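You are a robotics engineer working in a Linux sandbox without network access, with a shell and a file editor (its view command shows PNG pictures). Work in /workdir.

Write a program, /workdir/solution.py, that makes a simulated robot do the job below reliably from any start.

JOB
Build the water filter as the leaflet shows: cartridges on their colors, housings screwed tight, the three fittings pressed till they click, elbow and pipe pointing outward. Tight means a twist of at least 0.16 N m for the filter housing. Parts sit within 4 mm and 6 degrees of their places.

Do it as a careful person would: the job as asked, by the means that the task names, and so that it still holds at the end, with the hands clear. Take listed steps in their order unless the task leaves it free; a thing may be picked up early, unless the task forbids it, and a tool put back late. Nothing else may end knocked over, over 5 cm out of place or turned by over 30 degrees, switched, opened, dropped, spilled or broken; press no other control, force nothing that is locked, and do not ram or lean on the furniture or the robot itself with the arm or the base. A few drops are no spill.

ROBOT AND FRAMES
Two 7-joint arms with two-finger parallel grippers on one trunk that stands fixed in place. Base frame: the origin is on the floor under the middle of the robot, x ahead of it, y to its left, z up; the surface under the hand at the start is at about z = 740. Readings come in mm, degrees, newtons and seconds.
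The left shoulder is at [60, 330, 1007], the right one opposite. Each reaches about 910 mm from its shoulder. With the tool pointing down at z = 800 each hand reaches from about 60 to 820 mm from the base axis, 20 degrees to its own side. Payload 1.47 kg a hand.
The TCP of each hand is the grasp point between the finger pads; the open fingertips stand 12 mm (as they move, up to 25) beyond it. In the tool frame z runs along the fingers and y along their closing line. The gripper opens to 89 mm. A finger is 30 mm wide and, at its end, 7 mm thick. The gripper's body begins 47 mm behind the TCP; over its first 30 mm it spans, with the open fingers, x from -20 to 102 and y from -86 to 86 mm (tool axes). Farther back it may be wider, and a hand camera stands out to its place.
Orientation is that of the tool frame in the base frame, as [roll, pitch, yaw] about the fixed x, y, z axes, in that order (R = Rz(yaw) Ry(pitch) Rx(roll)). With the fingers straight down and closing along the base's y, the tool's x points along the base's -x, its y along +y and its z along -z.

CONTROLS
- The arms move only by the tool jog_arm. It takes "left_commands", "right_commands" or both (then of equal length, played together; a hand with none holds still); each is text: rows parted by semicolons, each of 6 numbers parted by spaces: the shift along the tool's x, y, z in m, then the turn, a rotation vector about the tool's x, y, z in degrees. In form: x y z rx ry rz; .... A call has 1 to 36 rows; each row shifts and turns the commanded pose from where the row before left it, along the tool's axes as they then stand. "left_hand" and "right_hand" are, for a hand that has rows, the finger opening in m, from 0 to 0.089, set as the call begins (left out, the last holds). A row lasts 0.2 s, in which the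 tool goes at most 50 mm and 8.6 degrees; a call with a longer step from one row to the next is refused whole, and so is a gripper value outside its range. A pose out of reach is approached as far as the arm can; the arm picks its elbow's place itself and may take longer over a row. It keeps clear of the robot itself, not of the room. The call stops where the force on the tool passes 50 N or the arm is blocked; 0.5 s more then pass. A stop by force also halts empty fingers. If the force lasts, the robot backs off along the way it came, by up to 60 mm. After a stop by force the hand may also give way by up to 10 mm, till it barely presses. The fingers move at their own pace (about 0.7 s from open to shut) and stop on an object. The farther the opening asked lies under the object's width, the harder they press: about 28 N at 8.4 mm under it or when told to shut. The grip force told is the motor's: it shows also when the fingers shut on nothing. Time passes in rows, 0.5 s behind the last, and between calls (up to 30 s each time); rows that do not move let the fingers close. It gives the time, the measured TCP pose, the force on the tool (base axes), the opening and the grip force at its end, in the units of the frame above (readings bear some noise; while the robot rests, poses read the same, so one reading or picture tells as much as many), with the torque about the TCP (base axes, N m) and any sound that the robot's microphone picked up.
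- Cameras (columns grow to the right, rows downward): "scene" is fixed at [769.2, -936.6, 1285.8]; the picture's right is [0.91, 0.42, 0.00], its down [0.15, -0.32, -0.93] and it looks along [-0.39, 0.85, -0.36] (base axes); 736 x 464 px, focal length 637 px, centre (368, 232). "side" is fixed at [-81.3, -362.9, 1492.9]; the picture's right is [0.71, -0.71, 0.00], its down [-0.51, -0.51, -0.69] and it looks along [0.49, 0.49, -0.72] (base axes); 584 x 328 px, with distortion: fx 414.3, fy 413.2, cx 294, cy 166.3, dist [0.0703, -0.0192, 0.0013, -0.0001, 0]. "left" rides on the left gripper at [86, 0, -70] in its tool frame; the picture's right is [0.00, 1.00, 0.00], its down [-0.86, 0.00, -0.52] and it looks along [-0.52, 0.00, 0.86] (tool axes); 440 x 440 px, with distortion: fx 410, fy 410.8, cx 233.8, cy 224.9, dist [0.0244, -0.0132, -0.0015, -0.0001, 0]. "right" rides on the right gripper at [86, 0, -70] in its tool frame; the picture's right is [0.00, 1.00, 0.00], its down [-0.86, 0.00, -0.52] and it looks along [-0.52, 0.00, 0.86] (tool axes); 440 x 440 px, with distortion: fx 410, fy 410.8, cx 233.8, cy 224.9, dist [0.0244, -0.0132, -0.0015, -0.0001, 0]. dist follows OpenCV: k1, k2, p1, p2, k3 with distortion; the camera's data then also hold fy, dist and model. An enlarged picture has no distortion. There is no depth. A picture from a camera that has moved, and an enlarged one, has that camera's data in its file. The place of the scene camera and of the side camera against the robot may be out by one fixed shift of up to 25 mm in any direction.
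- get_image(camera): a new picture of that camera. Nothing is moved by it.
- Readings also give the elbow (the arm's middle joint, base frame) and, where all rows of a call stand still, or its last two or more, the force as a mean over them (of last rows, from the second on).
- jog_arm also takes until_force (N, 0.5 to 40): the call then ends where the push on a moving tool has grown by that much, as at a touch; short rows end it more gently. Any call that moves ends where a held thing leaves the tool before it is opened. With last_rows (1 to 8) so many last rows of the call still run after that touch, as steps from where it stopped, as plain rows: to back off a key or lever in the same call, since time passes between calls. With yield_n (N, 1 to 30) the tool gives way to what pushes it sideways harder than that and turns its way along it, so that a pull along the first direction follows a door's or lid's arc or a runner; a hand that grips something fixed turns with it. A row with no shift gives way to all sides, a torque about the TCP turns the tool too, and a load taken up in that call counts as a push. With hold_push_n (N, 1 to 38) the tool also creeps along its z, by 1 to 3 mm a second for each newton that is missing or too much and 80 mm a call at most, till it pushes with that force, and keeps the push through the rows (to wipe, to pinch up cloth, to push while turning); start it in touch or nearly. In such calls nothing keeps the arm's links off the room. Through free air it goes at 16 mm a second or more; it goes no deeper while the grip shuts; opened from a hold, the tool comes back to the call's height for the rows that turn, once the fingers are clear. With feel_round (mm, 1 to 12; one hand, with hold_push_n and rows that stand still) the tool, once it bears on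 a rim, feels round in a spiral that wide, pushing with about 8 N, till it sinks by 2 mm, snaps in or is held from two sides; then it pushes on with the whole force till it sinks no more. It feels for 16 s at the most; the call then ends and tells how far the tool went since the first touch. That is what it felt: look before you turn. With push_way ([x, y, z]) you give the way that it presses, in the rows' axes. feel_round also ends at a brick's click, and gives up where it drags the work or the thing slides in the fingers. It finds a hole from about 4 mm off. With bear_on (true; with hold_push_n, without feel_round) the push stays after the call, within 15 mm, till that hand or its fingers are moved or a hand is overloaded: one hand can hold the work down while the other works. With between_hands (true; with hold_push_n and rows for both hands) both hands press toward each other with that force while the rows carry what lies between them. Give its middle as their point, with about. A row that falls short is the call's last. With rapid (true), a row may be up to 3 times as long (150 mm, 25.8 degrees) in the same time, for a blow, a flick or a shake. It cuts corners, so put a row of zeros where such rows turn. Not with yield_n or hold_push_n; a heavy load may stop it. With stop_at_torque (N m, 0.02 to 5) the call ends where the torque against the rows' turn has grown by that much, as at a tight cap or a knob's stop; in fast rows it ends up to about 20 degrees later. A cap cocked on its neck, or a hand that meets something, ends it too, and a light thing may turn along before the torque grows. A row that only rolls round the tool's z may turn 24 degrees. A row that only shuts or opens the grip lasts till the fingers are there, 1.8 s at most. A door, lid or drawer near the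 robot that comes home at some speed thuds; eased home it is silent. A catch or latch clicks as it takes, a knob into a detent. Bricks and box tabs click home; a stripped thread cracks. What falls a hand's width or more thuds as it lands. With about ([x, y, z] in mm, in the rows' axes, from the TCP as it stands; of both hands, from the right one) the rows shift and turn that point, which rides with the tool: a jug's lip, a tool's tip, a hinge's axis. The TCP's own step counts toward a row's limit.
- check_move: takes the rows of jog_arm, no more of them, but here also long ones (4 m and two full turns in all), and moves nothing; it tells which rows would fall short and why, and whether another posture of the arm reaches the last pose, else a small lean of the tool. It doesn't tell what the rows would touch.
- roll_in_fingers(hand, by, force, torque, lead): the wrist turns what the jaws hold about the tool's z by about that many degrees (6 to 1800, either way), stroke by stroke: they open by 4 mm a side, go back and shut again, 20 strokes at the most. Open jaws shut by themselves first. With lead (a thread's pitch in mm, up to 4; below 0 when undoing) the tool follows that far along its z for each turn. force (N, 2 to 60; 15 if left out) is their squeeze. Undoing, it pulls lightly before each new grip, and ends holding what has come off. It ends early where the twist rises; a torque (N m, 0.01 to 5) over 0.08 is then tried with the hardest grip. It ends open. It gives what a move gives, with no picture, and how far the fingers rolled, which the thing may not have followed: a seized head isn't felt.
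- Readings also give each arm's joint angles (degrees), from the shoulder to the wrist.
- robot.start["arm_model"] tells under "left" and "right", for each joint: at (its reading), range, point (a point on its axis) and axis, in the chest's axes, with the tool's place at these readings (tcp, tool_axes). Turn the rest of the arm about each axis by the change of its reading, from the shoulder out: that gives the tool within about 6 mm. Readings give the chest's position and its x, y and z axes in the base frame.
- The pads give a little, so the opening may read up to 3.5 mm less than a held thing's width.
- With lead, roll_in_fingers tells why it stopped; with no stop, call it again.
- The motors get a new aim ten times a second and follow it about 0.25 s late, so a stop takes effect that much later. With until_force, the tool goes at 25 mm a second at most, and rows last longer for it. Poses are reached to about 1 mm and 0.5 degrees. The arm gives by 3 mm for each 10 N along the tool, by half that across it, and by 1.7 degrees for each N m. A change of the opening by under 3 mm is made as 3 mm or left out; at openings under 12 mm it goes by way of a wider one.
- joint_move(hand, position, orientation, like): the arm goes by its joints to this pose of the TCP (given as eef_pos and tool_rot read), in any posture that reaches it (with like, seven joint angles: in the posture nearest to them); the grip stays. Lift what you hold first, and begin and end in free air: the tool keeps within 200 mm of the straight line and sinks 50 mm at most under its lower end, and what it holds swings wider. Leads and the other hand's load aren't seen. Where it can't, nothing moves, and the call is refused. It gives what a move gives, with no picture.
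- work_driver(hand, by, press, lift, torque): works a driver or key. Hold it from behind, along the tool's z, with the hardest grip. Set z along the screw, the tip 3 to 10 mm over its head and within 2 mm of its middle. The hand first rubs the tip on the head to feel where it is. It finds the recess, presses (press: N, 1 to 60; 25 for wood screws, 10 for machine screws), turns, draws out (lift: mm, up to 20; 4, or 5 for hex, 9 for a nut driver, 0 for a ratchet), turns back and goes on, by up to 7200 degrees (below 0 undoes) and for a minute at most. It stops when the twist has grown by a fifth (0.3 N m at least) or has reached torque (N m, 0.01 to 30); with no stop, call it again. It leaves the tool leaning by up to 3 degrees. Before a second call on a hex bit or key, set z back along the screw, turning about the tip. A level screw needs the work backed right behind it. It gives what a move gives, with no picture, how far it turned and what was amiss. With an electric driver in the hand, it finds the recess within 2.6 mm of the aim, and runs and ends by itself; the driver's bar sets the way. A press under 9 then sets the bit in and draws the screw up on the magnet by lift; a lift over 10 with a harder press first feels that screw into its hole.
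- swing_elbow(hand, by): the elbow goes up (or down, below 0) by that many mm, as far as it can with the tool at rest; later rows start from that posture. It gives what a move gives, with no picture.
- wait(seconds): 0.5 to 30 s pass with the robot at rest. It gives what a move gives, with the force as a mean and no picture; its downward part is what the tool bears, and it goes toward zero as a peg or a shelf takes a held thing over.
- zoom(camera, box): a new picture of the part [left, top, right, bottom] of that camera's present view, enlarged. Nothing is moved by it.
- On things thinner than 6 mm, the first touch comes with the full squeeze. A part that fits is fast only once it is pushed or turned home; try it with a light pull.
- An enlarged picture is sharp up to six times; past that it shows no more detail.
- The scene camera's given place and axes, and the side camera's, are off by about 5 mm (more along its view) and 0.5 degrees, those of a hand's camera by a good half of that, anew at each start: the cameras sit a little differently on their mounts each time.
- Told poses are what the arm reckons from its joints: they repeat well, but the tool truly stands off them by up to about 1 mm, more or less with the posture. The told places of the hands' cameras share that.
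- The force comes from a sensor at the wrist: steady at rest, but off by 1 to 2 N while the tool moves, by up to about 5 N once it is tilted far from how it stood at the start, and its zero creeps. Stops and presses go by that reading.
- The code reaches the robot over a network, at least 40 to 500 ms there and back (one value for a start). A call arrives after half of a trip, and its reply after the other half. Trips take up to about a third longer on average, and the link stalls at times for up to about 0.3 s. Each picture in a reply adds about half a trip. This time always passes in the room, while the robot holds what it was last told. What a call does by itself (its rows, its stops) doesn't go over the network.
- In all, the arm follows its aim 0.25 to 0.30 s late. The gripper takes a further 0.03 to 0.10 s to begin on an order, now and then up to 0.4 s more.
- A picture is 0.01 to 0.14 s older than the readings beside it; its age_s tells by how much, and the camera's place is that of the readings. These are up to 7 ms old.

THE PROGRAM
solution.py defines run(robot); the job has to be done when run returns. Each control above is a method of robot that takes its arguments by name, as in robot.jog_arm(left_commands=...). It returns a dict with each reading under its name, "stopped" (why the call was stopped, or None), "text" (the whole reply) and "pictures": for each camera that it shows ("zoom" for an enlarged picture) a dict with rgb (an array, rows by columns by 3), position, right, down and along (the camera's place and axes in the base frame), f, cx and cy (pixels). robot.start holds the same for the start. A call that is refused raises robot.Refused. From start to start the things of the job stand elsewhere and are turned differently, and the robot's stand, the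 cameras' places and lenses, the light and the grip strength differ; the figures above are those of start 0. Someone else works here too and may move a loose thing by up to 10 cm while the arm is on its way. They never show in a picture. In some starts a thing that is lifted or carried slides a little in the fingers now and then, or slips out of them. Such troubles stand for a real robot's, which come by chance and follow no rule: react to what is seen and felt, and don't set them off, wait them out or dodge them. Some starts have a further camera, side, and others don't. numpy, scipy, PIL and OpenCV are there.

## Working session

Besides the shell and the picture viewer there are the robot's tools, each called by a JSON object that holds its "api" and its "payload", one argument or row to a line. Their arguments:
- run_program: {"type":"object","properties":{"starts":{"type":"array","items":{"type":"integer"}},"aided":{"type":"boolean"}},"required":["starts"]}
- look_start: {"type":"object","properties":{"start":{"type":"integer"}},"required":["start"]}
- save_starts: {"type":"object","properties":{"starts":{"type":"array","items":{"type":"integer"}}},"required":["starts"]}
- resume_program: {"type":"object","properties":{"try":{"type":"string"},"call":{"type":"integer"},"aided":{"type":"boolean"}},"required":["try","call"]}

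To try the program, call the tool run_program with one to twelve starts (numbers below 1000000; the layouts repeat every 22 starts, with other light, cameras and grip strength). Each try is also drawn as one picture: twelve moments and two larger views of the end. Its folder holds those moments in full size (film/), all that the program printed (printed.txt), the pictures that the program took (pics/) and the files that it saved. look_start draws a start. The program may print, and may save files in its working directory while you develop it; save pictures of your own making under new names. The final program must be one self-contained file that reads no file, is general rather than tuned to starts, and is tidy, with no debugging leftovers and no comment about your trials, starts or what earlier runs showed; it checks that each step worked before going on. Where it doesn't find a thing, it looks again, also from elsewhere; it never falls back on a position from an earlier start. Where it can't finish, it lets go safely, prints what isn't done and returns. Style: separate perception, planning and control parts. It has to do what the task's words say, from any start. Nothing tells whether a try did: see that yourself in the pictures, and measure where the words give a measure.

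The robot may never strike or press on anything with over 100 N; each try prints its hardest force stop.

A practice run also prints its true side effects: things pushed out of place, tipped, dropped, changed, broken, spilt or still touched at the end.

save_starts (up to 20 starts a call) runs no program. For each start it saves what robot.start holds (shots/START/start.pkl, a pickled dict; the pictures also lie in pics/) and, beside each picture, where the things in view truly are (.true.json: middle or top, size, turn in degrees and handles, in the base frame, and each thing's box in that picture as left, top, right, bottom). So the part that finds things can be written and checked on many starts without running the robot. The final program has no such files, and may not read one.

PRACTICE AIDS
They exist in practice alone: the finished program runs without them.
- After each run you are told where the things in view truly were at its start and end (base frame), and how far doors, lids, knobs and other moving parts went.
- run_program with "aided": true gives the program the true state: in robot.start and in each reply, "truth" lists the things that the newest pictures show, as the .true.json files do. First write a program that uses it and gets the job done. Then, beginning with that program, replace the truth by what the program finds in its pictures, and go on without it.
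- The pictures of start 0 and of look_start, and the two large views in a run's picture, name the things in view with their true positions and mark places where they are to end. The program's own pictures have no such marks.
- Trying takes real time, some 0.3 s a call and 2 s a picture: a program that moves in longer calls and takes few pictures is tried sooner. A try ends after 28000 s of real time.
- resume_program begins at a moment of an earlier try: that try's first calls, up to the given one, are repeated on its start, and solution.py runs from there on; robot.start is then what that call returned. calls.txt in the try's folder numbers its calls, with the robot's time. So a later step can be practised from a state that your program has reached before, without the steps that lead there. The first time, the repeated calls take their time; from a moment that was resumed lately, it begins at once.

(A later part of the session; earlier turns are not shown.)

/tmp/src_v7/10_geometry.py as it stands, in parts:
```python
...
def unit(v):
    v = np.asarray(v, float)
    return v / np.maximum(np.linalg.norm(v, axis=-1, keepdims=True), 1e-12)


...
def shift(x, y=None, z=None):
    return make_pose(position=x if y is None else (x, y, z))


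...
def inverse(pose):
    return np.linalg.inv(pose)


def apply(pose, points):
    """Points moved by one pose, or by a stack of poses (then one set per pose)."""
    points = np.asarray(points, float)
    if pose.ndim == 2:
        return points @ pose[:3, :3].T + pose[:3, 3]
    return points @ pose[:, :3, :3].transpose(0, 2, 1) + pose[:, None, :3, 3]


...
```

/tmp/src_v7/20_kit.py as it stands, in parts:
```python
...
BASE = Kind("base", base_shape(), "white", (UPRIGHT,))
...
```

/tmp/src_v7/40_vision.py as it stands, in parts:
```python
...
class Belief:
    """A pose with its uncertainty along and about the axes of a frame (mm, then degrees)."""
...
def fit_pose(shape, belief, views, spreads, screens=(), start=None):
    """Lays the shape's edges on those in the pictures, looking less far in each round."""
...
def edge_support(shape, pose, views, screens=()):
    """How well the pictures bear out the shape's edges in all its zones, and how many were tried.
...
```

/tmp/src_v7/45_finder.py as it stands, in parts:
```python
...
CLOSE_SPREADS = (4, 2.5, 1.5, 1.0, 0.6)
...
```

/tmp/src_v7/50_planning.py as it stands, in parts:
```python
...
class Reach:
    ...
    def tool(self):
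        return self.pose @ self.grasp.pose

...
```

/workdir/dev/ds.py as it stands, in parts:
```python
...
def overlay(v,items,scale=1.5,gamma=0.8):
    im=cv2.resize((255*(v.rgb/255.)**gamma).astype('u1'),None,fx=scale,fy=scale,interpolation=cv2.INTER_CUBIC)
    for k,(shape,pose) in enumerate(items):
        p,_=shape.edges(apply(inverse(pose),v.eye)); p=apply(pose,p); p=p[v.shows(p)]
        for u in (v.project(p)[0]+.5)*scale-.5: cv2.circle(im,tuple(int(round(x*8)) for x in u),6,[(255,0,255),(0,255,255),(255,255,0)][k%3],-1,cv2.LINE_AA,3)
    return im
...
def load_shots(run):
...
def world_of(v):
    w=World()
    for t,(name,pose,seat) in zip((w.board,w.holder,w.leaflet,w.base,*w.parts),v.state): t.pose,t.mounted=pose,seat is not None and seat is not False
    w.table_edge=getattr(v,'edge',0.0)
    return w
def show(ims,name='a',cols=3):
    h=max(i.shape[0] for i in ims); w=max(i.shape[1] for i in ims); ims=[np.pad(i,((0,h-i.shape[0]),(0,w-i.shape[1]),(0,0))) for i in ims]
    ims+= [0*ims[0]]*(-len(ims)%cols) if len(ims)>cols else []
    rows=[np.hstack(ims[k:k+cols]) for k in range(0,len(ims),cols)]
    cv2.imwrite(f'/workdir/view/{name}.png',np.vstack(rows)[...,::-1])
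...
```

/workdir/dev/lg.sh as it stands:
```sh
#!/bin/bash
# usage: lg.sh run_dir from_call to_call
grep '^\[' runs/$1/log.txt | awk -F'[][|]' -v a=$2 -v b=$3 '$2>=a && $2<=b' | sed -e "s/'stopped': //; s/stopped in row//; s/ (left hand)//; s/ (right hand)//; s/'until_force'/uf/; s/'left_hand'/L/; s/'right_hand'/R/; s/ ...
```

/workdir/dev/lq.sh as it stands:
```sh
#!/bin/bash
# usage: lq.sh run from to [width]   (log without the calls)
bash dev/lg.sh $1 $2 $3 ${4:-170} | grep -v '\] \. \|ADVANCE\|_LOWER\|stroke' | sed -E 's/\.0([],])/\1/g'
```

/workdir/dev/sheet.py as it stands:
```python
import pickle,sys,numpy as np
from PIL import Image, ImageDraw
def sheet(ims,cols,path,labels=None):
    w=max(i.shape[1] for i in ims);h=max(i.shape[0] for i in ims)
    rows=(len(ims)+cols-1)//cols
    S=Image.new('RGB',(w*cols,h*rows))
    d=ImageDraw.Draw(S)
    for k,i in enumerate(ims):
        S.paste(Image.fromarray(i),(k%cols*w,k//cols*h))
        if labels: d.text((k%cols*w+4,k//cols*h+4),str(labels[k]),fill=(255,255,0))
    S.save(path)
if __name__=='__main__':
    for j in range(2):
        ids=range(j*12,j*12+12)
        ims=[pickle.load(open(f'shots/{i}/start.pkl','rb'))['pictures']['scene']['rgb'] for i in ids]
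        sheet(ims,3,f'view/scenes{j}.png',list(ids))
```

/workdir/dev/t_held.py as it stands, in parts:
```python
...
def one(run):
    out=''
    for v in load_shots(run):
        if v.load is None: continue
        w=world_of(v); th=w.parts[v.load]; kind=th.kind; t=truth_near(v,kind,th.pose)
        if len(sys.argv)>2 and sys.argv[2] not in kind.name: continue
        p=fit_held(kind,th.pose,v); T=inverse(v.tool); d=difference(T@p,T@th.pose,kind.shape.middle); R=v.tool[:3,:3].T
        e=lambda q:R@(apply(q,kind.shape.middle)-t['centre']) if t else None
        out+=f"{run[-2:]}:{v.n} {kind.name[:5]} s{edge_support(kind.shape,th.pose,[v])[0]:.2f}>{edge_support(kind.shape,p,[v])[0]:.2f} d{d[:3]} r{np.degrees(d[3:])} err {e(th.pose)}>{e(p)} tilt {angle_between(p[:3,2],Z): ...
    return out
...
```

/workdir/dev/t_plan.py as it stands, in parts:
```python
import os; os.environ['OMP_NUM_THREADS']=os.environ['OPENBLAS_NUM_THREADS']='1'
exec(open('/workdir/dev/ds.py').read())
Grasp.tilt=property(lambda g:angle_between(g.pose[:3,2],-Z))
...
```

{"api": "run_program", "payload": {
  "starts": [95,96,98,103,92,90],
  "aided": true
}}

```text
start 95: the program ran to its end; ended at 520 s after 251 calls; force stops 0; side effects: none; picture: runs/023_start95/film.png
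truly, at the start (base frame, mm): water filter base middle [448.0, 59.0, 774.0], turned -90.0 degrees; riser tube middle [588.0, -146.0, 786.0], turned -90.0 degrees; white sediment cartridge middle [614.0, 442.0, 792.0], turned 28.0 degrees; riser tube middle [518.0, -146.0, 786.0], turned -90.0 degrees; black carbon cartridge middle [354.0, 244.0, 792.0], turned 46.0 degrees; riser tube middle [448.0, -146.0, 786.0], turned -90.0 degrees; orange mineral cartridge middle [582.0, 90.0, 792.0], turned 27.0 degrees; filter housing middle [613.0, 191.0, 780.0], turned 116.0 degrees; filter housing middle [312.0, 134.0, 780.0], turned 114.0 degrees; filter housing middle [617.0, -16.0, 780.0], turned -90.0 degrees; inlet elbow middle [415.0, 391.0, 762.0], turned 40.0 degrees; red flow knob middle [591.0, -296.0, 764.0], turned 84.0 degrees; outlet pipe middle [337.0, -265.0, 761.0], turned 0.0 degrees; green kit board middle [478.0, 59.0, 757.0], turned -90.0 degrees; water filter leaflet middle [830.0, 13.0, 873.0], turned -80.0 degrees
truly, at the end (base frame, mm): water filter base middle [448.0, 59.0, 774.0], turned -90.0 degrees; riser tube middle [475.0, -29.0, 802.0], turned -31.0 degrees; white sediment cartridge middle [474.0, 147.0, 824.0], turned 9.0 degrees; riser tube middle [475.0, 59.0, 802.0], turned -35.0 degrees; black carbon cartridge middle [475.0, 58.0, 824.0], turned -3.0 degrees; orange mineral cartridge middle [475.0, -29.0, 824.0], turned 24.0 degrees; filter housing middle [613.0, 191.0, 780.0], turned 116.0 degrees; filter housing middle [313.0, 134.0, 780.0], turned 114.0 degrees; filter housing middle [617.0, -16.0, 780.0], turned -90.0 degrees; inlet elbow middle [415.0, 391.0, 762.0], turned 40.0 degrees; red flow knob middle [591.0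, -296.0, 764.0], turned 84.0 degrees; outlet pipe middle [337.0, -265.0, 761.0], turned 0.0 degrees
Setback: the housing lies otherwise than planned for.
Setback: the housing lies otherwise than planned for.
Setback: the housing lies otherwise than planned for.
Setback: the housing lies otherwise than planned for.
Setback: the housing lies otherwise than planned for.
Setback: the housing lies otherwise than planned for.
Setback: the housing lies otherwise than planned for.
Setback: the housing lies otherwise than planned for.
Setback: the housing lies otherwise than planned for.
Setback: the housing lies otherwise than planned for.
Setback: the housing lies otherwise than planned for.
Setback: the housing lies otherwise than planned for.
Setback: the housing lies otherwise than planned for.
Setback: the housing lies otherwise than planned for.
Setback: the housing lies otherwise than planned for.
Setback: the housing lies otherwise than planned for.
Setback: the housing lies otherwise than planned for.
Setback: the housing lies otherwise than planned for.
Setback: the housing lies otherwise than planned for.
Setback: the housing lies otherwise than planned for.
Not done: housing, housing, housing, knob, elbow, pipe.
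risL0 miss14 risL0 risL0 miss14 whiL0 blaL0 oraL0 houL60 <<193:the housing lies otherwise than planned for>> houL60 <<196:the housing lies otherwise than planned for>> houL60 <<199:the housing lies otherwise than planned for>> houL60 <<202:the housing lies otherwise than planned for>> houL60 <<205:the housing lies otherwise than planned for>> houL60 <<208:the housing lies otherwise than planned for>> houL60 <<211:the housing lies otherwise than planned for>> houL60 <<214:the housing lies otherwise than planned for>> houL60 <<217:the housing lies otherwise than planned for>> houL60 <<220:the housing lies otherwise than planned for>> houL60 <<223:the housing lies otherwise than planned for>> houL60 <<226:the housing lies otherwise than planned for>> houL60 <<229:the housing lies otherwise than planned for>> houL60 <<232:the housing lies otherwise than planned for>> houL60 <<235:the housing lies otherwise than planned for>> houL60 <<238:the housing lies otherwise than planned for>> houL60 <<241:the housing lies otherwise than planned for>> houL60 <<244:the housing lies otherwise than planned for>> houL60 <<247:the housing lies otherwise than planned for>> houL60 <<250:the housing lies otherwise than planned for>> | real 895 cpu 209

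start 96: the program ran to its end; ended at 1571 s after 764 calls; force stops 0; side effects: none; picture: runs/023_start96/film.png
truly, at the start (base frame, mm): water filter base middle [587.0, 185.0, 774.0], turned -62.0 degrees; riser tube middle [643.0, -44.0, 786.0], turned -90.0 degrees; white sediment cartridge middle [388.0, 466.0, 792.0], turned 119.0 degrees; riser tube middle [573.0, -44.0, 786.0], turned -90.0 degrees; black carbon cartridge middle [372.0, 236.0, 792.0], turned 77.0 degrees; riser tube middle [503.0, -45.0, 786.0], turned -90.0 degrees; orange mineral cartridge middle [760.0, 469.0, 759.0], turned 87.0 degrees; filter housing middle [542.0, 462.0, 780.0], turned -153.0 degrees; filter housing middle [513.0, 553.0, 780.0], turned -165.0 degrees; filter housing middle [414.0, -35.0, 780.0], turned -157.0 degrees; inlet elbow middle [434.0, 538.0, 762.0], turned -89.0 degrees; red flow knob middle [347.0, 106.0, 752.0], turned 177.0 degrees; outlet pipe middle [379.0, -116.0, 755.0], turned 12.0 degrees; green kit board middle [532.0, 160.0, 757.0], turned -90.0 degrees
truly, at the end (base frame, mm): water filter base middle [588.0, 185.0, 774.0], turned -62.0 degrees; riser tube middle [611.0, 198.0, 802.0], turned -55.0 degrees; white sediment cartridge middle [570.0, 276.0, 824.0], turned 70.0 degrees; riser tube middle [570.0, 275.0, 802.0], turned -53.0 degrees; black carbon cartridge middle [610.0, 198.0, 824.0], turned 41.0 degrees; riser tube middle [652.0, 120.0, 802.0], turned -77.0 degrees; orange mineral cartridge middle [651.0, 120.0, 824.0], turned 102.0 degrees; filter housing middle [570.0, 275.0, 839.0], turned 51.0 degrees; filter housing middle [651.0, 119.0, 839.0], turned 89.0 degrees; filter housing middle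 [611.0, 197.0, 839.0], turned 139.0 degrees; inlet elbow middle [487.0, 276.0, 801.0], turned -62.0 degrees; red flow knob middle [546.0, 164.0, 796.0], turned -171.0 degrees; outlet pipe middle [611.0, 39.0, 850.0], turned -63.0 degrees
Setback: the orange cartridge doesn't go down to its place.
Setback: the housing isn't where it was.
The water filter is built.
LOC-bla LOC-pip risL0 miss16 risL0 risL0 whiL0 blaL0 oraL52 slid6 miss54 miss54 miss54 <<206:the orange cartridge doesn't go down to its place>> ASIDE ref ref REVIEW oraL0 houL70 SCR 1085/0.24 houL60 miss5 SCR 1073/0.24 houL90 <<422:the housing isn't where it was>> LOC-hou hou>SL70 houL0 SCR 1070/0.24 knoL15 miss11 PRE snap elb~L45 ref miss11 ALI PRE snap pip>LL90 pip~L60 slid7 miss14 ALI PRE snap | real 2516 cpu 172

start 98: the program ran to its end; ended at 2959 s after 1478 calls; force stops 0; side effects: none; picture: runs/023_start98/film.png
truly, at the start (base frame, mm): water filter base middle [443.0, 64.0, 774.0], turned 82.0 degrees; riser tube middle [588.0, -161.0, 786.0], turned -91.0 degrees; white sediment cartridge middle [613.0, 445.0, 792.0], turned -82.0 degrees; riser tube middle [518.0, -160.0, 786.0], turned -91.0 degrees; black carbon cartridge middle [623.0, 68.0, 792.0], turned -152.0 degrees; riser tube middle [448.0, -159.0, 786.0], turned -91.0 degrees; orange mineral cartridge middle [576.0, 291.0, 792.0], turned -145.0 degrees; filter housing middle [442.0, 259.0, 780.0], turned -90.0 degrees; filter housing middle [589.0, 178.0, 780.0], turned 139.0 degrees; filter housing middle [593.0, -333.0, 780.0], turned -22.0 degrees; inlet elbow middle [356.0, 267.0, 762.0], turned -73.0 degrees; red flow knob middle [508.0, -360.0, 764.0], turned 154.0 degrees; outlet pipe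 middle [313.0, -150.0, 753.0], turned 85.0 degrees; green kit board middle [480.0, 45.0, 757.0], turned -91.0 degrees; water filter leaflet middle [784.0, -16.0, 873.0], turned -84.0 degrees
truly, at the end (base frame, mm): water filter base middle [444.0, 63.0, 774.0], turned 82.0 degrees; riser tube middle [589.0, -161.0, 786.0], turned -90.0 degrees; white sediment cartridge middle [613.0, 445.0, 792.0], turned -82.0 degrees; riser tube middle [419.0, -22.0, 818.0], turned -26.0 degrees; black carbon cartridge middle [624.0, 68.0, 792.0], turned -152.0 degrees; riser tube middle [405.0, -20.0, 802.0], turned -109.0 degrees; orange mineral cartridge middle [577.0, 291.0, 792.0], turned -145.0 degrees; filter housing middle [442.0, 258.0, 780.0], turned -90.0 degrees; filter housing middle [589.0, 178.0, 780.0], turned 139.0 degrees; filter housing middle [593.0, -333.0, 780.0], turned -21.0 degrees; inlet elbow middle [356.0, 266.0, 762.0], turned -73.0 degrees; red flow knob middle [508.0, -360.0, 764.0], turned 154.0 degrees; outlet pipe middle [312.0, -150.0, 753.0], turned 84.0 degrees
s place.
Setback: the riser doesn't go down to its place.
Setback: the riser doesn't go down to its place.
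Setback: the riser doesn't go down to its place.
Setback: the riser doesn't go down to its place.
Setback: the riser doesn't go down to its place.
Setback: the riser doesn't go down to its place.
Setback: the riser doesn't go down to its place.
Setback: the riser doesn't go down to its place.
the riser slipped out of the fingers
Setback: the riser doesn't go down to its place.
Setback: the riser slipped out of the fingers.
Setback: the riser isn't where it was.
Setback: the riser can't be found.
Not done: riser, riser, riser, white cartridge, black cartridge, orange cartridge, housing, housing, housing, knob, elbow, pipe.
LOC-pip risL0 <<60:the riser isn't where it was>> LOC-ris <<158:the riser can't be found>> risR0 miss68 miss68 slid7 miss49 <<198:the riser doesn't go down to its place>> ASIDE slid15 REVIEW risL15 miss68 miss68 miss68 <<274:the riser doesn't go down to its place>> ASIDE REVIEW risL15 miss69 miss68 miss68 <<351:the riser doesn't go down to its place>> ASIDE REVIEW risL15 miss69 miss69 miss59 <<429:the riser doesn't go down to its place>> ASIDE slid6 REVIEW risL15 miss68 miss60 slid9 miss61 <<506:the riser doesn't go down to its place>> ASIDE REVIEW risR15 miss68 miss68 miss58 <<584:the riser doesn't go down to its place>> ASIDE slid5 REVIEW risR15 miss68 miss67 miss67 <<660:the riser doesn't go down to its place>> ASIDE REVIEW risR15 miss68 miss61 slid7 miss62 <<738:the riser doesn't go down to its place>> ASIDE REVIEW risR15 miss68 miss67 miss67 <<814:the riser doesn't go down to its place>> ASIDE REVIEW risL30 miss67 miss66 miss66 <<889:the riser doesn't go down to its place>> ASIDE slid4 REVIEW risL30 miss68 miss68 miss60 <<967:the riser doesn't go down to its place>> ASIDE slid3 REVIEW risL30 miss68 miss66 miss55 <<1045:the riser doesn't go down to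 its place>> ASIDE slid14 REVIEW LOC-ris risL70 ref miss68 miss53 slid11 miss64 <<1128:the riser doesn't go down to its place>> ASIDE REVIEW risL30 miss68 miss67 miss49 <<1207:the riser doesn't go down to its place>> ASIDE <<1212:the riser slipped out of the fingers>> REVIEW LOC-ris risL70 ref miss68 miss34 slid7 miss36 <<1285:the riser doesn't go down to its place>> ASIDE slid12 REVIEW LOC-ris risL52 <<1340:the riser slipped out of the fingers>> LOC-ris risL52 slid3 miss67 miss50 slid26 <<1389:the riser isn't where it was>> LOC-ris <<1475:the riser can't be found>> | real 4274 cpu 280

start 103: the program ran to its end; ended at 1713 s after 836 calls; force stops 0; side effects: none; picture: runs/023_start103/film.png
truly, at the start (base frame, mm): water filter base middle [604.0, 47.0, 774.0], turned 172.0 degrees; riser tube middle [695.0, -200.0, 786.0], turned -90.0 degrees; white sediment cartridge middle [647.0, -101.0, 792.0], turned -116.0 degrees; riser tube middle [625.0, -200.0, 786.0], turned -90.0 degrees; black carbon cartridge middle [710.0, 397.0, 792.0], turned 70.0 degrees; riser tube middle [555.0, -200.0, 786.0], turned -90.0 degrees; orange mineral cartridge middle [741.0, 262.0, 792.0], turned -106.0 degrees; filter housing middle [676.0, 187.0, 780.0], turned 89.0 degrees; filter housing middle [582.0, 314.0, 780.0], turned -63.0 degrees; filter housing middle [543.0, -364.0, 780.0], turned 84.0 degrees; inlet elbow middle [422.0, 244.0, 757.0], turned -56.0 degrees; red flow knob middle [404.0, -31.0, 752.0], turned 51.0 degrees; outlet pipe middle [410.0, -298.0, 757.0], turned -64.0 degrees; green kit board middle [585.0, 5.0, 757.0], turned -90.0 degrees
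truly, at the end (base frame, mm): water filter base middle [604.0, 47.0, 774.0], turned 172.0 degrees; riser tube middle [667.0, 43.0, 791.0], turned -72.0 degrees; white sediment cartridge middle [688.0, 9.0, 824.0], turned -64.0 degrees; riser tube middle [600.0, 21.0, 802.0], turned -52.0 degrees; black carbon cartridge middle [600.0, 21.0, 824.0], turned 71.0 degrees; riser tube middle [513.0, 34.0, 802.0], turned -82.0 degrees; orange mineral cartridge middle [513.0, 35.0, 824.0], turned -179.0 degrees; filter housing middle [687.0, 8.0, 839.0], turned 1.0 degrees; filter housing middle [600.0, 21.0, 839.0], turned 6.0 degrees; filter housing middle [513.0, 34.0, 839.0], turned 26.0 degrees; inlet elbow middle [736.0, 75.0, 801.0], turned 169.0 degrees; red flow knob middle [610.0, 93.0, 796.0], turned -87.0 degrees; outlet pipe middle [472.0, 113.0, 850.0], turned 171.0 degrees
Setback: the white cartridge doesn't go down to its place.
Setback: no hand gets at the elbow to turn it.
Setback: the elbow slipped out of the fingers.
The water filter is built.
LOC-elb LOC-pip risR15 risR0 risR0 whiR15 miss6 miss7 miss7 <<150:the white cartridge doesn't go down to its place>> ASIDE REVIEW whiL15 miss25 miss12 blaL0 oraL0 houL90 ref SCR 1072/0.25 houL60 miss7 SCR 1066/0.24 houR52 miss8 SCR 1071/0.25 knoL30 ref ref miss10 PRE snap elb>LL90 elb~L38 ref ref ref ref ref ref ref ref ALI <<621:no hand gets at the elbow to turn it>> elb>SL15 <<639:the elbow slipped out of the fingers>> LOC-elb elb~L70 slid7 miss9 ALI ALI ALI ALI PRE snap pip~R70 ALI PRE snap | real 2850 cpu 207

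start 92: the program ran to its end; ended at 1653 s after 714 calls; force stops 0; side effects: none; picture: runs/023_start92/film.png
truly, at the start (base frame, mm): water filter base middle [622.0, 294.0, 774.0], turned -1.0 degrees; riser tube middle [694.0, -81.0, 786.0], turned -90.0 degrees; white sediment cartridge middle [673.0, 83.0, 792.0], turned -36.0 degrees; riser tube middle [624.0, -81.0, 786.0], turned -90.0 degrees; black carbon cartridge middle [570.0, 449.0, 792.0], turned 134.0 degrees; riser tube middle [554.0, -80.0, 786.0], turned -90.0 degrees; orange mineral cartridge middle [745.0, 458.0, 792.0], turned -168.0 degrees; filter housing middle [670.0, 505.0, 780.0], turned 28.0 degrees; filter housing middle [431.0, 283.0, 780.0], turned 142.0 degrees; filter housing middle [567.0, -195.0, 780.0], turned -49.0 degrees; inlet elbow middle [438.0, 127.0, 762.0], turned 56.0 degrees; red flow knob middle [663.0, 184.0, 764.0], turned 27.0 degrees; outlet pipe middle [717.0, -257.0, 761.0], turned 177.0 degrees; green kit board middle [585.0, 125.0, 757.0], turned -90.0 degrees
truly, at the end (base frame, mm): water filter base middle [622.0, 295.0, 774.0], turned 0.0 degrees; riser tube middle [710.0, 320.0, 802.0], turned -73.0 degrees; white sediment cartridge middle [535.0, 322.0, 824.0], turned 13.0 degrees; riser tube middle [622.0, 321.0, 802.0], turned 2.0 degrees; black carbon cartridge middle [623.0, 320.0, 824.0], turned 118.0 degrees; riser tube middle [534.0, 321.0, 802.0], turned -4.0 degrees; orange mineral cartridge middle [710.0, 320.0, 824.0], turned 169.0 degrees; filter housing middle [622.0, 321.0, 839.0], turned -7.0 degrees; filter housing middle [534.0, 321.0, 839.0], turned 36.0 degrees; filter housing middle [710.0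, 320.0, 839.0], turned 161.0 degrees; inlet elbow middle [495.0, 249.0, 801.0], turned -1.0 degrees; red flow knob middle [621.0, 248.0, 796.0], turned 47.0 degrees; outlet pipe middle [762.0, 246.0, 850.0], turned -1.0 degrees
Setback: the housing lies otherwise than planned for.
Setback: no hand gets at the pipe.
Setback: no hand gets at the pipe.
Setback: no hand gets at the pipe.
Setback: no hand gets at the pipe.
Setback: no hand gets at the pipe.
Setback: the pipe isn't where it was.
Setback: the pipe isn't where it was.
The water filter is built.
LOC-pip risL0 risL0 risL15 whiL0 blaL0 oraL0 houL90 ref SCR 1072/0.27 houL60 <<251:the housing lies otherwise than planned for>> houL60 SCR 1073/0.26 hou>SR60 houL0 SCR 1086/0.27 knoL15 miss9 PRE snap elb~L70 miss10 ALI ALI PRE snap LOC-pip <<550:no hand gets at the pipe>> LOC-pip <<556:no hand gets at the pipe>> LOC-pip <<562:no hand gets at the pipe>> LOC-pip <<568:no hand gets at the pipe>> LOC-pip <<608:no hand gets at the pipe>> pip~R70 ref ALI ALI PRE <<666:the pipe isn't where it was>> LOC-pip PRE <<677:the pipe isn't where it was>> LOC-pip PRE snap | real 2499 cpu 309

start 90: the program ran to its end; ended at 1299 s after 633 calls; force stops 0; side effects: none; picture: runs/023_start90/film.png
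truly, at the start (base frame, mm): water filter base middle [455.0, 5.0, 774.0], turned -90.0 degrees; riser tube middle [595.0, -200.0, 786.0], turned -90.0 degrees; white sediment cartridge middle [597.0, -70.0, 792.0], turned 10.0 degrees; riser tube middle [525.0, -200.0, 786.0], turned -90.0 degrees; black carbon cartridge middle [329.0, 113.0, 792.0], turned -34.0 degrees; riser tube middle [455.0, -200.0, 786.0], turned -90.0 degrees; orange mineral cartridge middle [331.0, -11.0, 792.0], turned -19.0 degrees; filter housing middle [607.0, 316.0, 780.0], turned 7.0 degrees; filter housing middle [621.0, 63.0, 780.0], turned 173.0 degrees; filter housing middle [494.0, -398.0, 780.0], turned 134.0 degrees; red flow knob middle [303.0, -79.0, 752.0], turned -133.0 degrees; outlet pipe middle [639.0, -255.0, 757.0], turned -77.0 degrees; green kit board middle [485.0, 5.0, 757.0], turned -90.0 degrees; water filter leaflet middle [811.0, 61.0, 873.0], turned -96.0 degrees
truly, at the end (base frame, mm): water filter base middle [455.0, 6.0, 774.0], turned -90.0 degrees; riser tube middle [481.0, -82.0, 802.0], turned -88.0 degrees; white sediment cartridge middle [480.0, 95.0, 824.0], turned 9.0 degrees; riser tube middle [481.0, 6.0, 802.0], turned -68.0 degrees; black carbon cartridge middle [480.0, 5.0, 824.0], turned -63.0 degrees; riser tube middle [480.0, 94.0, 802.0], turned -98.0 degrees; orange mineral cartridge middle [481.0, -82.0, 824.0], turned -57.0 degrees; filter housing middle [481.0, 6.0, 839.0], turned 117.0 degrees; filter housing middle [480.0, 94.0, 839.0], turned -75.0 degrees; filter housing middle [481.0, -82.0, 839.0], turned 178.0 degrees; inlet elbow middle [407.0, 132.0, 801.0], turned -90.0 degrees; red flow knob middle [408.0, 5.0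, 796.0], turned -126.0 degrees; outlet pipe middle [409.0, -135.0, 850.0], turned -89.0 degrees
The water filter is built.
LOC-pip risR0 risR0 risR0 whiR0 blaR0 oraR0 houL52 ref SCR 1074/0.27 houL52 SCR 1070/0.26 houR60 miss5 SCR 1070/0.26 knoR15 PRE snap elb>LL90 elb~L38 miss10 ALI ALI PRE snap pip~R45 miss11 ALI PRE snap | real 2155 cpu 170
```

```bash
cd /workdir && bash dev/lq.sh 023_start95 186 200 200; echo; bash dev/lq.sh 023_start98 27 165 200 | head -50
```

```text
[187|356] mounted orange cartridge 0.64 [474.7 -29.3 823.6] d[0.5 -0.2 -0.4] r[-0.1 0.1 3.2] head137.6 true[475, -29, 824] tilt0 yaw24.0
[187|356] CARRY housing cost 2.9
[187|356] APPROACH left tilt60 w57 h63 play7.0 c1.6 at[619. 194.2 786.6] z[-0.42, -0.21, -0.88] q[7 53 1 68 15 84 30]
[193|364] track housing 0.58 [613.5 190.9 781. ] d[1.1 0.1 1. ] r[-48.8 -23.8 -1.6] true[613, 191, 780] tilt90 yaw116.0
[193|364] detect housing 0.60 (array([614. , 191.2, 781.5]), [0.88, 0.48, 0.02]) 4s
[193|364] SETBACK the housing lies otherwise than planned for
[193|364] CARRY housing cost 3.1
[193|364] APPROACH left tilt60 w57 h63 play7.0 c1.9 at[620.2 194.3 787.4] z[-0.43, -0.22, -0.87] q[6 54 1 66 15 85 29]
[196|372] track housing 0.57 [613.5 190.9 781. ] d[-0.1 0.1 0.1] r[-56.7 -28.3 -1. ] true[613, 191, 780] tilt90 yaw116.0
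[196|372] detect housing 0.60 (array([613.5, 191. , 781. ]), [0.82, 0.57, 0.02]) 4s
[196|372] SETBACK the housing lies otherwise than planned for
[196|372] CARRY housing cost 3.1
[196|372] APPROACH left tilt60 w57 h63 play7.0 c1.8 at[620.1 194.3 787.4] z[-0.43, -0.22, -0.88] q[6 54 1 66 15 85 29]
[199|380] track housing 0.57 [613.5 190.9 781. ] d[0. 0. 0.1] r[-56. -27.9 -1. ] true[613, 191, 780] tilt90 yaw116.0
[199|380] detect housing 0.60 (array([613.6, 191. , 781. ]), [0.74, 0.68, 0.02]) 4s
[199|380] SETBACK the housing lies otherwise than planned for
[199|380] CARRY housing cost 3.1
[199|380] APPROACH left tilt60 w57 h63 play7.0 c1.8 at[620.2 194.3 787.4] z[-0.43, -0.22, -0.87] q[6 54 1 66 15 85 29]

[32|81] track base 0.81 [443.9 63.2 774.5] d[-0.1 -0.6 0. ] r[0. -0. 0.] true[443, 64, 774] tilt0 yaw82.0
[32|81] colours ('white', 'black', 'orange')
[32|81] LOCATE pipe
[38|89] detect pipe 0.61 (array([312.7, -150.6, 753.1]), [-0.11, 0.97, 0.2]) 5s
[38|89] CARRY riser cost 0.5
[38|89] APPROACH left tilt0 w14 h67 play7.0 c0.0 at[449. -159.1 819. ] z[-0, -0, -1] q[52 39 0 86 0 54 121]
[42|100] track riser 0.59 [448.5 -159.6 786. ] d[-0.4 -0.5 0. ] r[-0. -0. 12.9] true[448, -159, 786] tilt0 yaw-91.0
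[42|100] detect riser 0.61 (array([448.5, -159.6, 786. ]), [0, -0, 1]) 1s
[47|112] PLACE left tilt0 w14 h67 play7.0 c0.0 at[406. -20.3 835. ] z[-0, -0, -1] q[45 15 0 122 0 43 97]
[52|118] held riser 0.72 [405.8 -20.5 857.7] in tool d[-0.5 -0.1 -0.1] r[-0.1 -0.3 0. ] true[406, -20, 858] tilt0 yaw-121.0
[52|118] track base 0.73 [443.5 63.4 774.5] d[-0.4 0.2 0. ] r[0. 0. 0.] true[443, 64, 774] tilt0 yaw82.0
[56|130] lowered True missing -0.1
[60|135] mounted riser 0.33 [405.4 -19.7 801.8] d[-0.1 0.5 -0.2] r[0.5 0.9 -4.6] head-133.2 true[406, -20, 802] tilt0 yaw-121.0
[60|135] SETBACK the riser isn't where it was
[60|135] LOCATE riser
[67|146] mounted riser 0.31 [406.1 -19.3 801.9] d[0.5 0.8 -0.1] r[0.3 0.5 -0. ] head-128.7 true[406, -20, 802] tilt0 yaw-121.0
[67|146] detect riser 0.08 (array([540. , -160.3, 759. ]), [1, 0, 0]) 3s
[93|192] detect riser 0.12 (array([589.3, 312.8, 786.1]), [0.34, 0.02, 0.94]) 7s
[120|242] detect riser 0.59 (array([520. , -161.5, 786.6]), [-0.08, 0.07, 0.99]) 3s
[126|254] mounted riser 0.00 [405.6 -20.2 802. ] d[0. 0. 0.] r[0. 0. 0.] head-128.6 true[406, -20, 802] tilt0 yaw-121.0
[126|254] detect riser 0.04 (array([511.1, -170.2, 759. ]), [1, 0, 0]) 3s
[126|254] detect riser 0.44 (array([520. , -161.5, 786.6]), [-0.08, 0.07, 0.99]) 5s
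[132|270] mounted riser 0.00 [405.6 -20.2 802. ] d[0. 0. 0.] r[0. 0. 0.] head-128.6 true[406, -20, 802] tilt0 yaw-121.0
[132|270] detect riser 0.14 (array([517.6, -161.1, 785.8]), [-0.04, -0, 1]) 3s
[158|309] detect riser 0.06 (array([615. , -159.1, 759. ]), [1, -0.09, 0]) 9s
[158|309] SETBACK the riser can't be found
[158|309] CARRY riser cost 1.3
[158|309] APPROACH right tilt0 w14 h67 play7.0 c0.4 at[518.8 -159.6 819. ] z[0, -0, -1] q[20 16 0 123 0 41 16]
[163|327] track riser 0.60 [518.2 -159.6 786. ] d[-0.6 0.1 0. ] r[0. 0. 4.7] true[518, -160, 786] tilt0 yaw-91.0
[163|327] detect riser 0.61 (array([518.6, -159.7, 786. ]), [0, -0, 1]) 2s
```

```bash
cd /workdir && bash dev/lg.sh 023_start103 116 222 200 | grep -v 'ADVANCE\|_LOWER' | sed -E 's/M \[[^]]*\]//' | cut -c1-170
```

```text
[116|236] . jog_ {} [632.6 -91.6 861.4] F [0.6 -0.2 -0.4]  o 53.6 {}
[118|241] . jog_ {uf: 5} [644.1 -98.1 813.1] F [0.5 0. 0.1]  o 53.6 {}
[119|242] . jog_ {R: 0.0} [643.9 -98. 813. ] F [0.5 -0.1 0.3]  o 39.2 {}
[120|244] . jog_ {} [643.6 -98.1 858. ] F [0.8 0.4 -1. ]  o 39.2 {}
[120|244] PLACE right tilt15 w40 h61 play7.0 c0.0 at[684.1 9. 845.2] z[0.26, 0.03, -0.97] q[31 45 -1 76 -7 45 28]
[124|251] . jog_ {uf: 4} [684.4 8.8 924.9] F [0.6 0.1 -0.3]  o 39.2 {}
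[126|252] held white cartridge 0.65 [689.3 9.3 903.8] in tool d[1.3 0.1 0.5] r[-0.6 0.4 -0.1] true[688.0, 9.0, 898.0] tilt1 yaw-78.0
[126|252] track base 0.67 [605.5 48.1 774.5] d[1.2 0.5 0. ] r[0. -0. -0.2] true[604.0, 47.0, 774.0] tilt0 yaw172.0
[127|254] . jog_ {} [683.5 9.3 920.3] F [0.7 0. -0.6]  o 39.2 {}
[129|257] . jog_ {uf: 6.0} [683.6 9.6 910.2] F [0.7 0. -0.4]  o 39.2 {}
[130|264] . jog_ {uf: 6.0} [685.1 9.4 851.5] F [0.5 0. 0.6]  o 39.2 {" 30: TOUCH on the row's line, as far along as the tool got"}
[131|265] lowered False missing 6.0
[132|268] . jog_ {} [683.6 8. 926. ] F [0.5 0.1 -0.3]  o 39.2 {}
[134|269] held white cartridge 0.67 [688.7 8.6 904.5] in tool d[0.3 0.1 0.1] r[-0.2 -0.1 0.1] true[687.0, 8.0, 898.0] tilt0 yaw-78.0
[134|269] track base 0.69 [605.5 48.2 774.5] d[0. 0.1 0. ] r[0. -0. 0.] true[604.0, 47.0, 774.0] tilt0 yaw172.0
[135|271] . jog_ {} [683. 9.7 919.8] F [0.6 0.2 -1. ]  o 39.2 {}
[137|273] . jog_ {uf: 6.0} [683.6 9.6 910.7] F [0.9 0.1 -0.6]  o 39.2 {}
[138|280] . jog_ {uf: 6.0} [685. 9.7 851.4] F [0.6 -0.1 0.5]  o 39.2 {" 30: TOUCH on the row's line, as far along as the tool got"}
[140|299] . jog_ {'hold_push_n': 8, 'feel_round': 4} [681.5 10.2 851.6] F [3.4 -6.7 7.3]  o 39.2 {'the right tool went since the first touch': [-3.6, 0.4, 0.0]}
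[140|299] lowered False missing 6.6
[141|301] . jog_ {} [679.2 14.7 918.8] F [0.6 -0.1 -0.1]  o 39.2 {}
[143|302] held white cartridge 0.69 [684.2 15.7 897.8] in tool d[0.4 -0.1 -0. ] r[0.2 2.1 -0.1] true[682.0, 15.0, 891.0] tilt2 yaw-74.0
[143|302] track base 0.67 [605.1 48.5 774.5] d[-0.4 0.3 0. ] r[0. -0. 0.1] true[604.0, 47.0, 774.0] tilt0 yaw172.0
[144|304] . jog_ {} [683.8 9.5 913.8] F [0.8 0.1 -0.3]  o 39.2 {}
[146|307] . jog_ {uf: 6.0} [683.3 9.6 908.8] F [0.1 0. -0.3]  o 39.2 {}
[147|314] . jog_ {uf: 6.0} [683.8 9.7 851.3] F [1. -0.4 0.7]  o 39.2 {" 30: TOUCH on the row's line, as far along as the tool got"}
[149|332] . jog_ {'hold_push_n': 8, 'feel_round': 4} [686.5 7.8 851.1] F [-2.4 2.9 5.8]  o 38.5 {'the right tool went since the first touch': [3.0, -2.0, 0.0]}
[149|332] lowered False missing 6.5
[150|335] . jog_ {} [685.3 4.6 919.6] F [0.8 0.1 -0.2]  o 38.2 {}
[150|335] SETBACK the white cartridge doesn't go down to its place
[150|335] PUT_ASIDE 
[150|335] PLACE right tilt13 w39 h61 play7.0 c0.0 at[481.1 -121.2 812.6] z[0.21, 0.06, -0.98] q[27 9 0 139 -7 20 18]
[154|343] . jog_ {uf: 4} [481.2 -121. 840.8] F [0.7 -0.1 0.1]  o 38.2 {}
[156|344] held white cartridge 0.71 [485.9 -119.5 820.1] in tool d[-0.2 -0.1 0. ] r[0.2 -0.2 0. ] true[484.0, -120.0, 815.0] tilt0 yaw-60.0
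[157|346] . jog_ {} [481.2 -120.7 835.8] F [0.6 0. -0.5]  o 38.2 {}
[159|350] . jog_ {uf: 6.0} [480.8 -121.2 818.4] F [0.8 0. 0.3]  o 38.2 {" 8: TOUCH on the row's line, as far along as the tool got"}
[160|351] lowered True missing 5.8
[161|352] . jog_ {R: 0.053} [480.9 -121.2 818.5] F [1. 0.2 -0.2]  o 53.3 {}
[162|354] . jog_ {} [468.4 -124.4 877.4] F [0.8 0.1 0. ]  o 53.3 {}
[162|354] REVIEW 
[164|358] . jog_ {R: 0.089} [302.4 -29.8 1125. ] F [0.6 -0.4 0.1]  o 88.9 {}
[188|391] track base 0.67 [604.2 48.8 774.5] d[-0.8 0.3 0. ] r[0. 0. -0.1] true[604.0, 47.0, 774.0] tilt0 yaw172.0
[188|391] track housing 0.74 [579.9 315.9 780.5] d[0.1 -0.1 0. ] r[-0. 0. -0.1] true[582.0, 314.0, 780.0] tilt90 yaw-63.0
[188|391] track housing 0.63 [544.5 -364.4 780.6] d[0.1 0.3 -0. ] r[0. 0. -0.4] true[543.0, -364.0, 780.0] tilt90 yaw84.0
[188|391] track housing 0.62 [674.1 188.7 780.5] d[-0.2 -0.3 0. ] r[-0. -0. -0.2] true[676.0, 187.0, 780.0] tilt90 yaw89.0
[188|391] track knob 0.72 [405.6 -28.6 752.1] d[0. 0.4 0.1] r[0.8 -1.4 6.1] true[404.0, -31.0, 752.0] tilt0 yaw51.0
[188|391] track elbow 0.74 [419.7 245.1 757.5] d[-1. 0.8 0. ] r[-0.2 -0.5 1.3] true[422.0, 244.0, 757.0] tilt90 yaw-56.0
[188|391] track orange cartridge 0.84 [738.6 264.1 792. ] d[0. -0.4 -0.1] r[0.1 -0. -5.9] true[741.0, 262.0, 792.0] tilt0 yaw-106.0
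[188|391] track black cartridge 0.83 [707.7 398.9 792. ] d[0.1 -0.3 -0. ] r[0. -0. -0.5] true[710.0, 397.0, 792.0] tilt0 yaw70.0
[188|391] track white cartridge 0.62 [484.5 -120. 792. ] d[-1.3 -0.3 0. ] r[0. -0. 4.5] true[483.0, -121.0, 792.0] tilt0 yaw-60.0
[188|391] track pipe 0.65 [411.1 -295.9 757. ] d[1. -2. -0.9] r[0.2 3.1 1.3] true[409.0, -298.0, 757.0] tilt112 yaw-64.0
[188|391] CARRY white cartridge cost 0.9
[188|391] APPROACH left tilt15 w40 h61 play7.0 c0.0 at[482.8 -117.9 813.2] z[0.22, -0.13, -0.97] q[49 30 -2 107 -8 28 24]
[189|396] . jog_ {L: 0.054} [302.8 199.5 1125.9] F [0.6 -0.4 0.3]  o 54.0 {}
[192|400] track white cartridge 0.50 [484.1 -119.6 792. ] d[-1.8 0.1 0. ] r[0.1 0. 12.7] true[483.0, -121.0, 792.0] tilt0 yaw-60.0
[192|400] detect white cartridge 0.53 (array([484.1, -119.6, 792. ]), [-0.0, 0.0, 1.0]) 2s
[193|404] . jog_ {} [468.7 -114.6 861.1] F [0.4 -0.5 0. ]  o 54.0 {}
[195|409] . jog_ {uf: 5} [480.6 -118.2 812.7] F [0.3 -0.5 0.1]  o 54.0 {}
[196|410] . jog_ {L: 0.0} [480.4 -118.4 813.1] F [0.3 -0.6 0.3]  o 38.9 {}
[197|412] . jog_ {} [480.9 -118.1 857.8] F [0.1 -0.2 -0.3]  o 38.9 {}
[197|412] PLACE left tilt15 w40 h61 play7.0 c0.0 at[685.2 11.7 845.2] z[0.24, -0.1, -0.97] q[27 42 0 81 -1 42 5]
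[201|418] . jog_ {uf: 4} [684.9 11.8 924. ] F [0.4 -0.5 -0.3]  o 38.9 {}
[203|420] held white cartridge 0.72 [688.6 10.1 903.1] in tool d[0.2 0. -0.2] r[0. 0.5 0. ] true[688.0, 9.0, 904.0] tilt1 yaw-65.0
[203|420] track base 0.72 [604.6 48.7 774.5] d[-0.5 0.2 0. ] r[0. -0. 0.] true[604.0, 47.0, 774.0] tilt0 yaw172.0
[204|422] . jog_ {} [684.1 12.1 919.6] F [0.2 -0.2 -0.1]  o 38.9 {}
[206|424] . jog_ {uf: 6.0} [684.5 12.2 910.3] F [0.3 -0.1 -0.2]  o 38.9 {}
[207|428] . jog_ {uf: 6.0} [685.9 11.5 870.2] F [0.4 -0.7 1.5]  o 38.5 {" 18: TOUCH on the row's line, as far along as the tool got"}
[208|430] lowered False missing 25.0
[209|432] . jog_ {} [683.8 11.9 924.8] F [0.2 -0.1 -0.4]  o 38.5 {}
[211|433] held white cartridge 0.72 [687.5 10.6 903.6] in tool d[0.2 -0.1 -0.1] r[0. 0.4 -0.1] true[687.0, 9.0, 904.0] tilt0 yaw-65.0
[211|433] track base 0.72 [604.6 48.9 774.5] d[0. 0.2 0. ] r[0. -0. 0.] true[604.0, 47.0, 774.0] tilt0 yaw172.0
[212|435] . jog_ {} [685.1 12.5 920.4] F [-0.3 -0.1 -0.4]  o 38.5 {}
[214|438] . jog_ {uf: 6.0} [685.1 12.4 909.9] F [0.4 0. -0.1]  o 38.5 {}
[215|442] . jog_ {uf: 6.0} [685.6 11.8 870.4] F [0.4 -0.5 1.8]  o 38.5 {" 18: TOUCH on the row's line, as far along as the tool got"}
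[217|448] . jog_ {'hold_push_n': 8, 'feel_round': 4} [687.8 3.3 856.7] F [0.1 -1. 0.8]  o 38.5 {' 2: it sank and bears again, or is held from two sides; the commanded pos
[218|449] lowered False missing 11.5
[219|451] . jog_ {} [684.9 11.9 925.4] F [0.1 -0.4 -0.5]  o 38.5 {}
[221|452] held white cartridge 0.74 [688.2 10.4 904.3] in tool d[0.2 0.1 -0.1] r[0. -0.1 0.1] true[688.0, 10.0, 904.0] tilt1 yaw-65.0
[221|452] track base 0.72 [604.4 48.8 774.5] d[-0.2 -0.1 0. ] r[0. -0. -0.] true[604.0, 47.0, 774.0] tilt0 yaw172.0
[222|455] . jog_ {} [684.3 12.3 920.5] F [0.2 -0.3 -0.3]  o 38.5 {}
```

```bash
cd /workdir && cat > dev/t.py <<'E'
exec(open('/workdir/dev/ds.py').read())
ims=[]
for run,ns in (('023_start103',(126,134,143,203)),('023_start96',None),('020_start83',None)):
  vs=load_shots(run)
  for v in vs:
    if v.load is None or (ns and v.n not in ns): continue
    w=world_of(v); th=w.parts[v.load]; kind=th.kind; pose=th.pose
    if 'cart' not in kind.name: continue
    t=min([t for t in v.truth if all(x in t['name'] for x in kind.name.split())],key=lambda t:np.linalg.norm(th.middle-t['centre']))
    closing, pads = v.tool[:3, 1], apply(v.tool, 8 * Z); down = unit(closing * closing[2] - Z)
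    axes, hinge = np.c_[np.cross(closing, down), closing, down], apply(inverse(pose), pads)
    s=''
    for way in range(-3,16,3):
        p=fit_pose(kind.shape,Belief(shift(way*down)@pose,(0.7, 0.6, 0.4, 0.6, 1.5, 3),axes,hinge),[v],CLOSE_SPREADS[1:]); s+=f' {edge_support(kind.shape,p,[v])[0]:.2f}'
    print(run[-3:],v.n,kind.name[:5],'true-est',np.array(t['centre'])-th.middle,'tilt',t['tilt'],s)
    if (run[-3:],v.n) in (('103',126),('103',203)) or run[-2:]=='96' and 'ora' in kind.name and len(ims)<4: ims.append(overlay(v,[(kind.shape,pose),(BASE.shape,w.base.pose)],1.2))
show(ims,cols=2)
E
python3 dev/t.py; bash dev/lq.sh 023_start96 165 207 200
```

```text
103 126 white true-est [ 0.1 -0.3 -5.9] tilt 1  0.58 0.65 0.73 0.62 0.47 0.39 0.41
103 134 white true-est [-1.4 -0.7 -6.5] tilt 0  0.59 0.67 0.74 0.64 0.48 0.41 0.42
103 143 white true-est [-1.9 -0.6 -6.7] tilt 2  0.59 0.69 0.73 0.62 0.44 0.45 0.43
103 203 white true-est [-0.5 -1.1  1.1] tilt 1  0.77 0.72 0.61 0.52 0.51 0.51 0.51
t96 133 white true-est [ 0.   1.2 -1.1] tilt 0  0.70 0.70 0.60 0.49 0.40 0.31 0.33
t96 156 black true-est [ 0.1  1.6 -0.6] tilt 0  0.73 0.75 0.69 0.59 0.47 0.42 0.39
t96 182 orang true-est [0.1 0.1 0.2] tilt 180  0.74 0.72 0.49 0.40 0.35 0.32 0.32
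t96 190 orang true-est [ 2.4  3.3 -1.4] tilt 176  0.72 0.77 0.55 0.34 0.33 0.32 0.31
t96 199 orang true-est [ 2.6  3.3 -1.3] tilt 176  0.66 0.78 0.66 0.51 0.35 0.33 0.33
t96 215 orang true-est [ 0.7 -3.4 -1.8] tilt 176  0.56 0.70 0.53 0.39 0.33 0.32 0.30
t96 263 orang true-est [ 0.2  1.1 -0.5] tilt 180  0.76 0.76 0.68 0.54 0.42 0.38 0.38
t83 125 white true-est [0.4 0.7 0.4] tilt 0  0.52 0.63 0.55 0.51 0.40 0.30 0.29
t83 149 black true-est [-0.1 -0.1 -0.3] tilt 1  0.73 0.76 0.66 0.61 0.49 0.46 0.39
t83 157 black true-est [-0.3  0.1  0.2] tilt 1  0.75 0.76 0.65 0.57 0.50 0.40 0.39
t83 181 orang true-est [-0.6  0.1  0.7] tilt 0  0.79 0.78 0.73 0.56 0.49 0.44 0.39
[165|334] mounted black cartridge 0.73 [610. 196.1 823.8] d[-0.5 0.2 -0.2] r[0.3 -0.2 0.4] head-107.2 true[610, 197, 824] tilt0 yaw41.0
[165|334] CARRY orange cartridge cost 2.4
[165|334] APPROACH left tilt52 w40 h49 play7.0 c1.8 at[752.9 469. 770.2] z[0.61, -0.03, -0.79] q[-25 48 18 99 25 -2 135]
[170|342] track orange cartridge 0.75 [762.2 468. 760. ] d[-0. -0.5 0.1] r[-0. -0.1 -0.7] true[760, 469, 759] tilt90 yaw87.0
[170|342] detect orange cartridge 0.75 (array([762.2, 468. , 760. ]), [1, -0, -0]) 1s
[175|353] PLACE left tilt52 w40 h49 play7.0 c0.0 at[645.7 109.3 833.3] z[0.42, 0.66, -0.62] q[40 44 -4 87 -55 68 125]
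[182|364] held orange cartridge 0.79 [649. 115.3 905.6] in tool d[-0.6 -0.2 -3.6] r[0.2 -3.8 0. ] true[651, 118, 904] tilt180 yaw-104.0
[182|364] track base 0.70 [587.5 184.8 774.5] d[-0. 0.9 0. ] r[-0. -0. -0.1] true[587, 185, 774] tilt0 yaw-62.0
[187|372] lowered False missing 53.6
[190|375] held orange cartridge 0.77 [650.4 118.2 903.7] in tool d[-0. 0.1 -0.5] r[0.1 -0.6 0.1] true[653, 122, 902] tilt176 yaw-104.0
[190|375] track base 0.69 [587.5 185. 774.5] d[0.1 0.1 0. ] r[-0. -0. -0.1] true[587, 185, 774] tilt0 yaw-62.0
[196|400] lowered False missing 53.6
[199|403] held orange cartridge 0.78 [650.3 119.4 898.4] in tool d[-0. 0.1 -0.4] r[0. -0.3 -0.1] true[653, 123, 897] tilt176 yaw-105.0
[199|403] track base 0.68 [587.6 185. 774.5] d[0.1 0.1 0. ] r[-0. -0. 0.] true[587, 185, 774] tilt0 yaw-62.0
[205|429] lowered False missing 54.2
[206|430] SETBACK the orange cartridge doesn't go down to its place
[206|430] PUT_ASIDE 
[206|430] PLACE left tilt57 w40 h47 play7.0 c0.0 at[456.4 91.9 798.7] z[0.21, -0.81, -0.55] q[29 16 -14 142 103 52 -152]
[207|432] REFUSED joint_move was refused: it found no way there; nothing moved
[207|432] REFUSED joint_move was refused: it found no way there; nothing moved
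```

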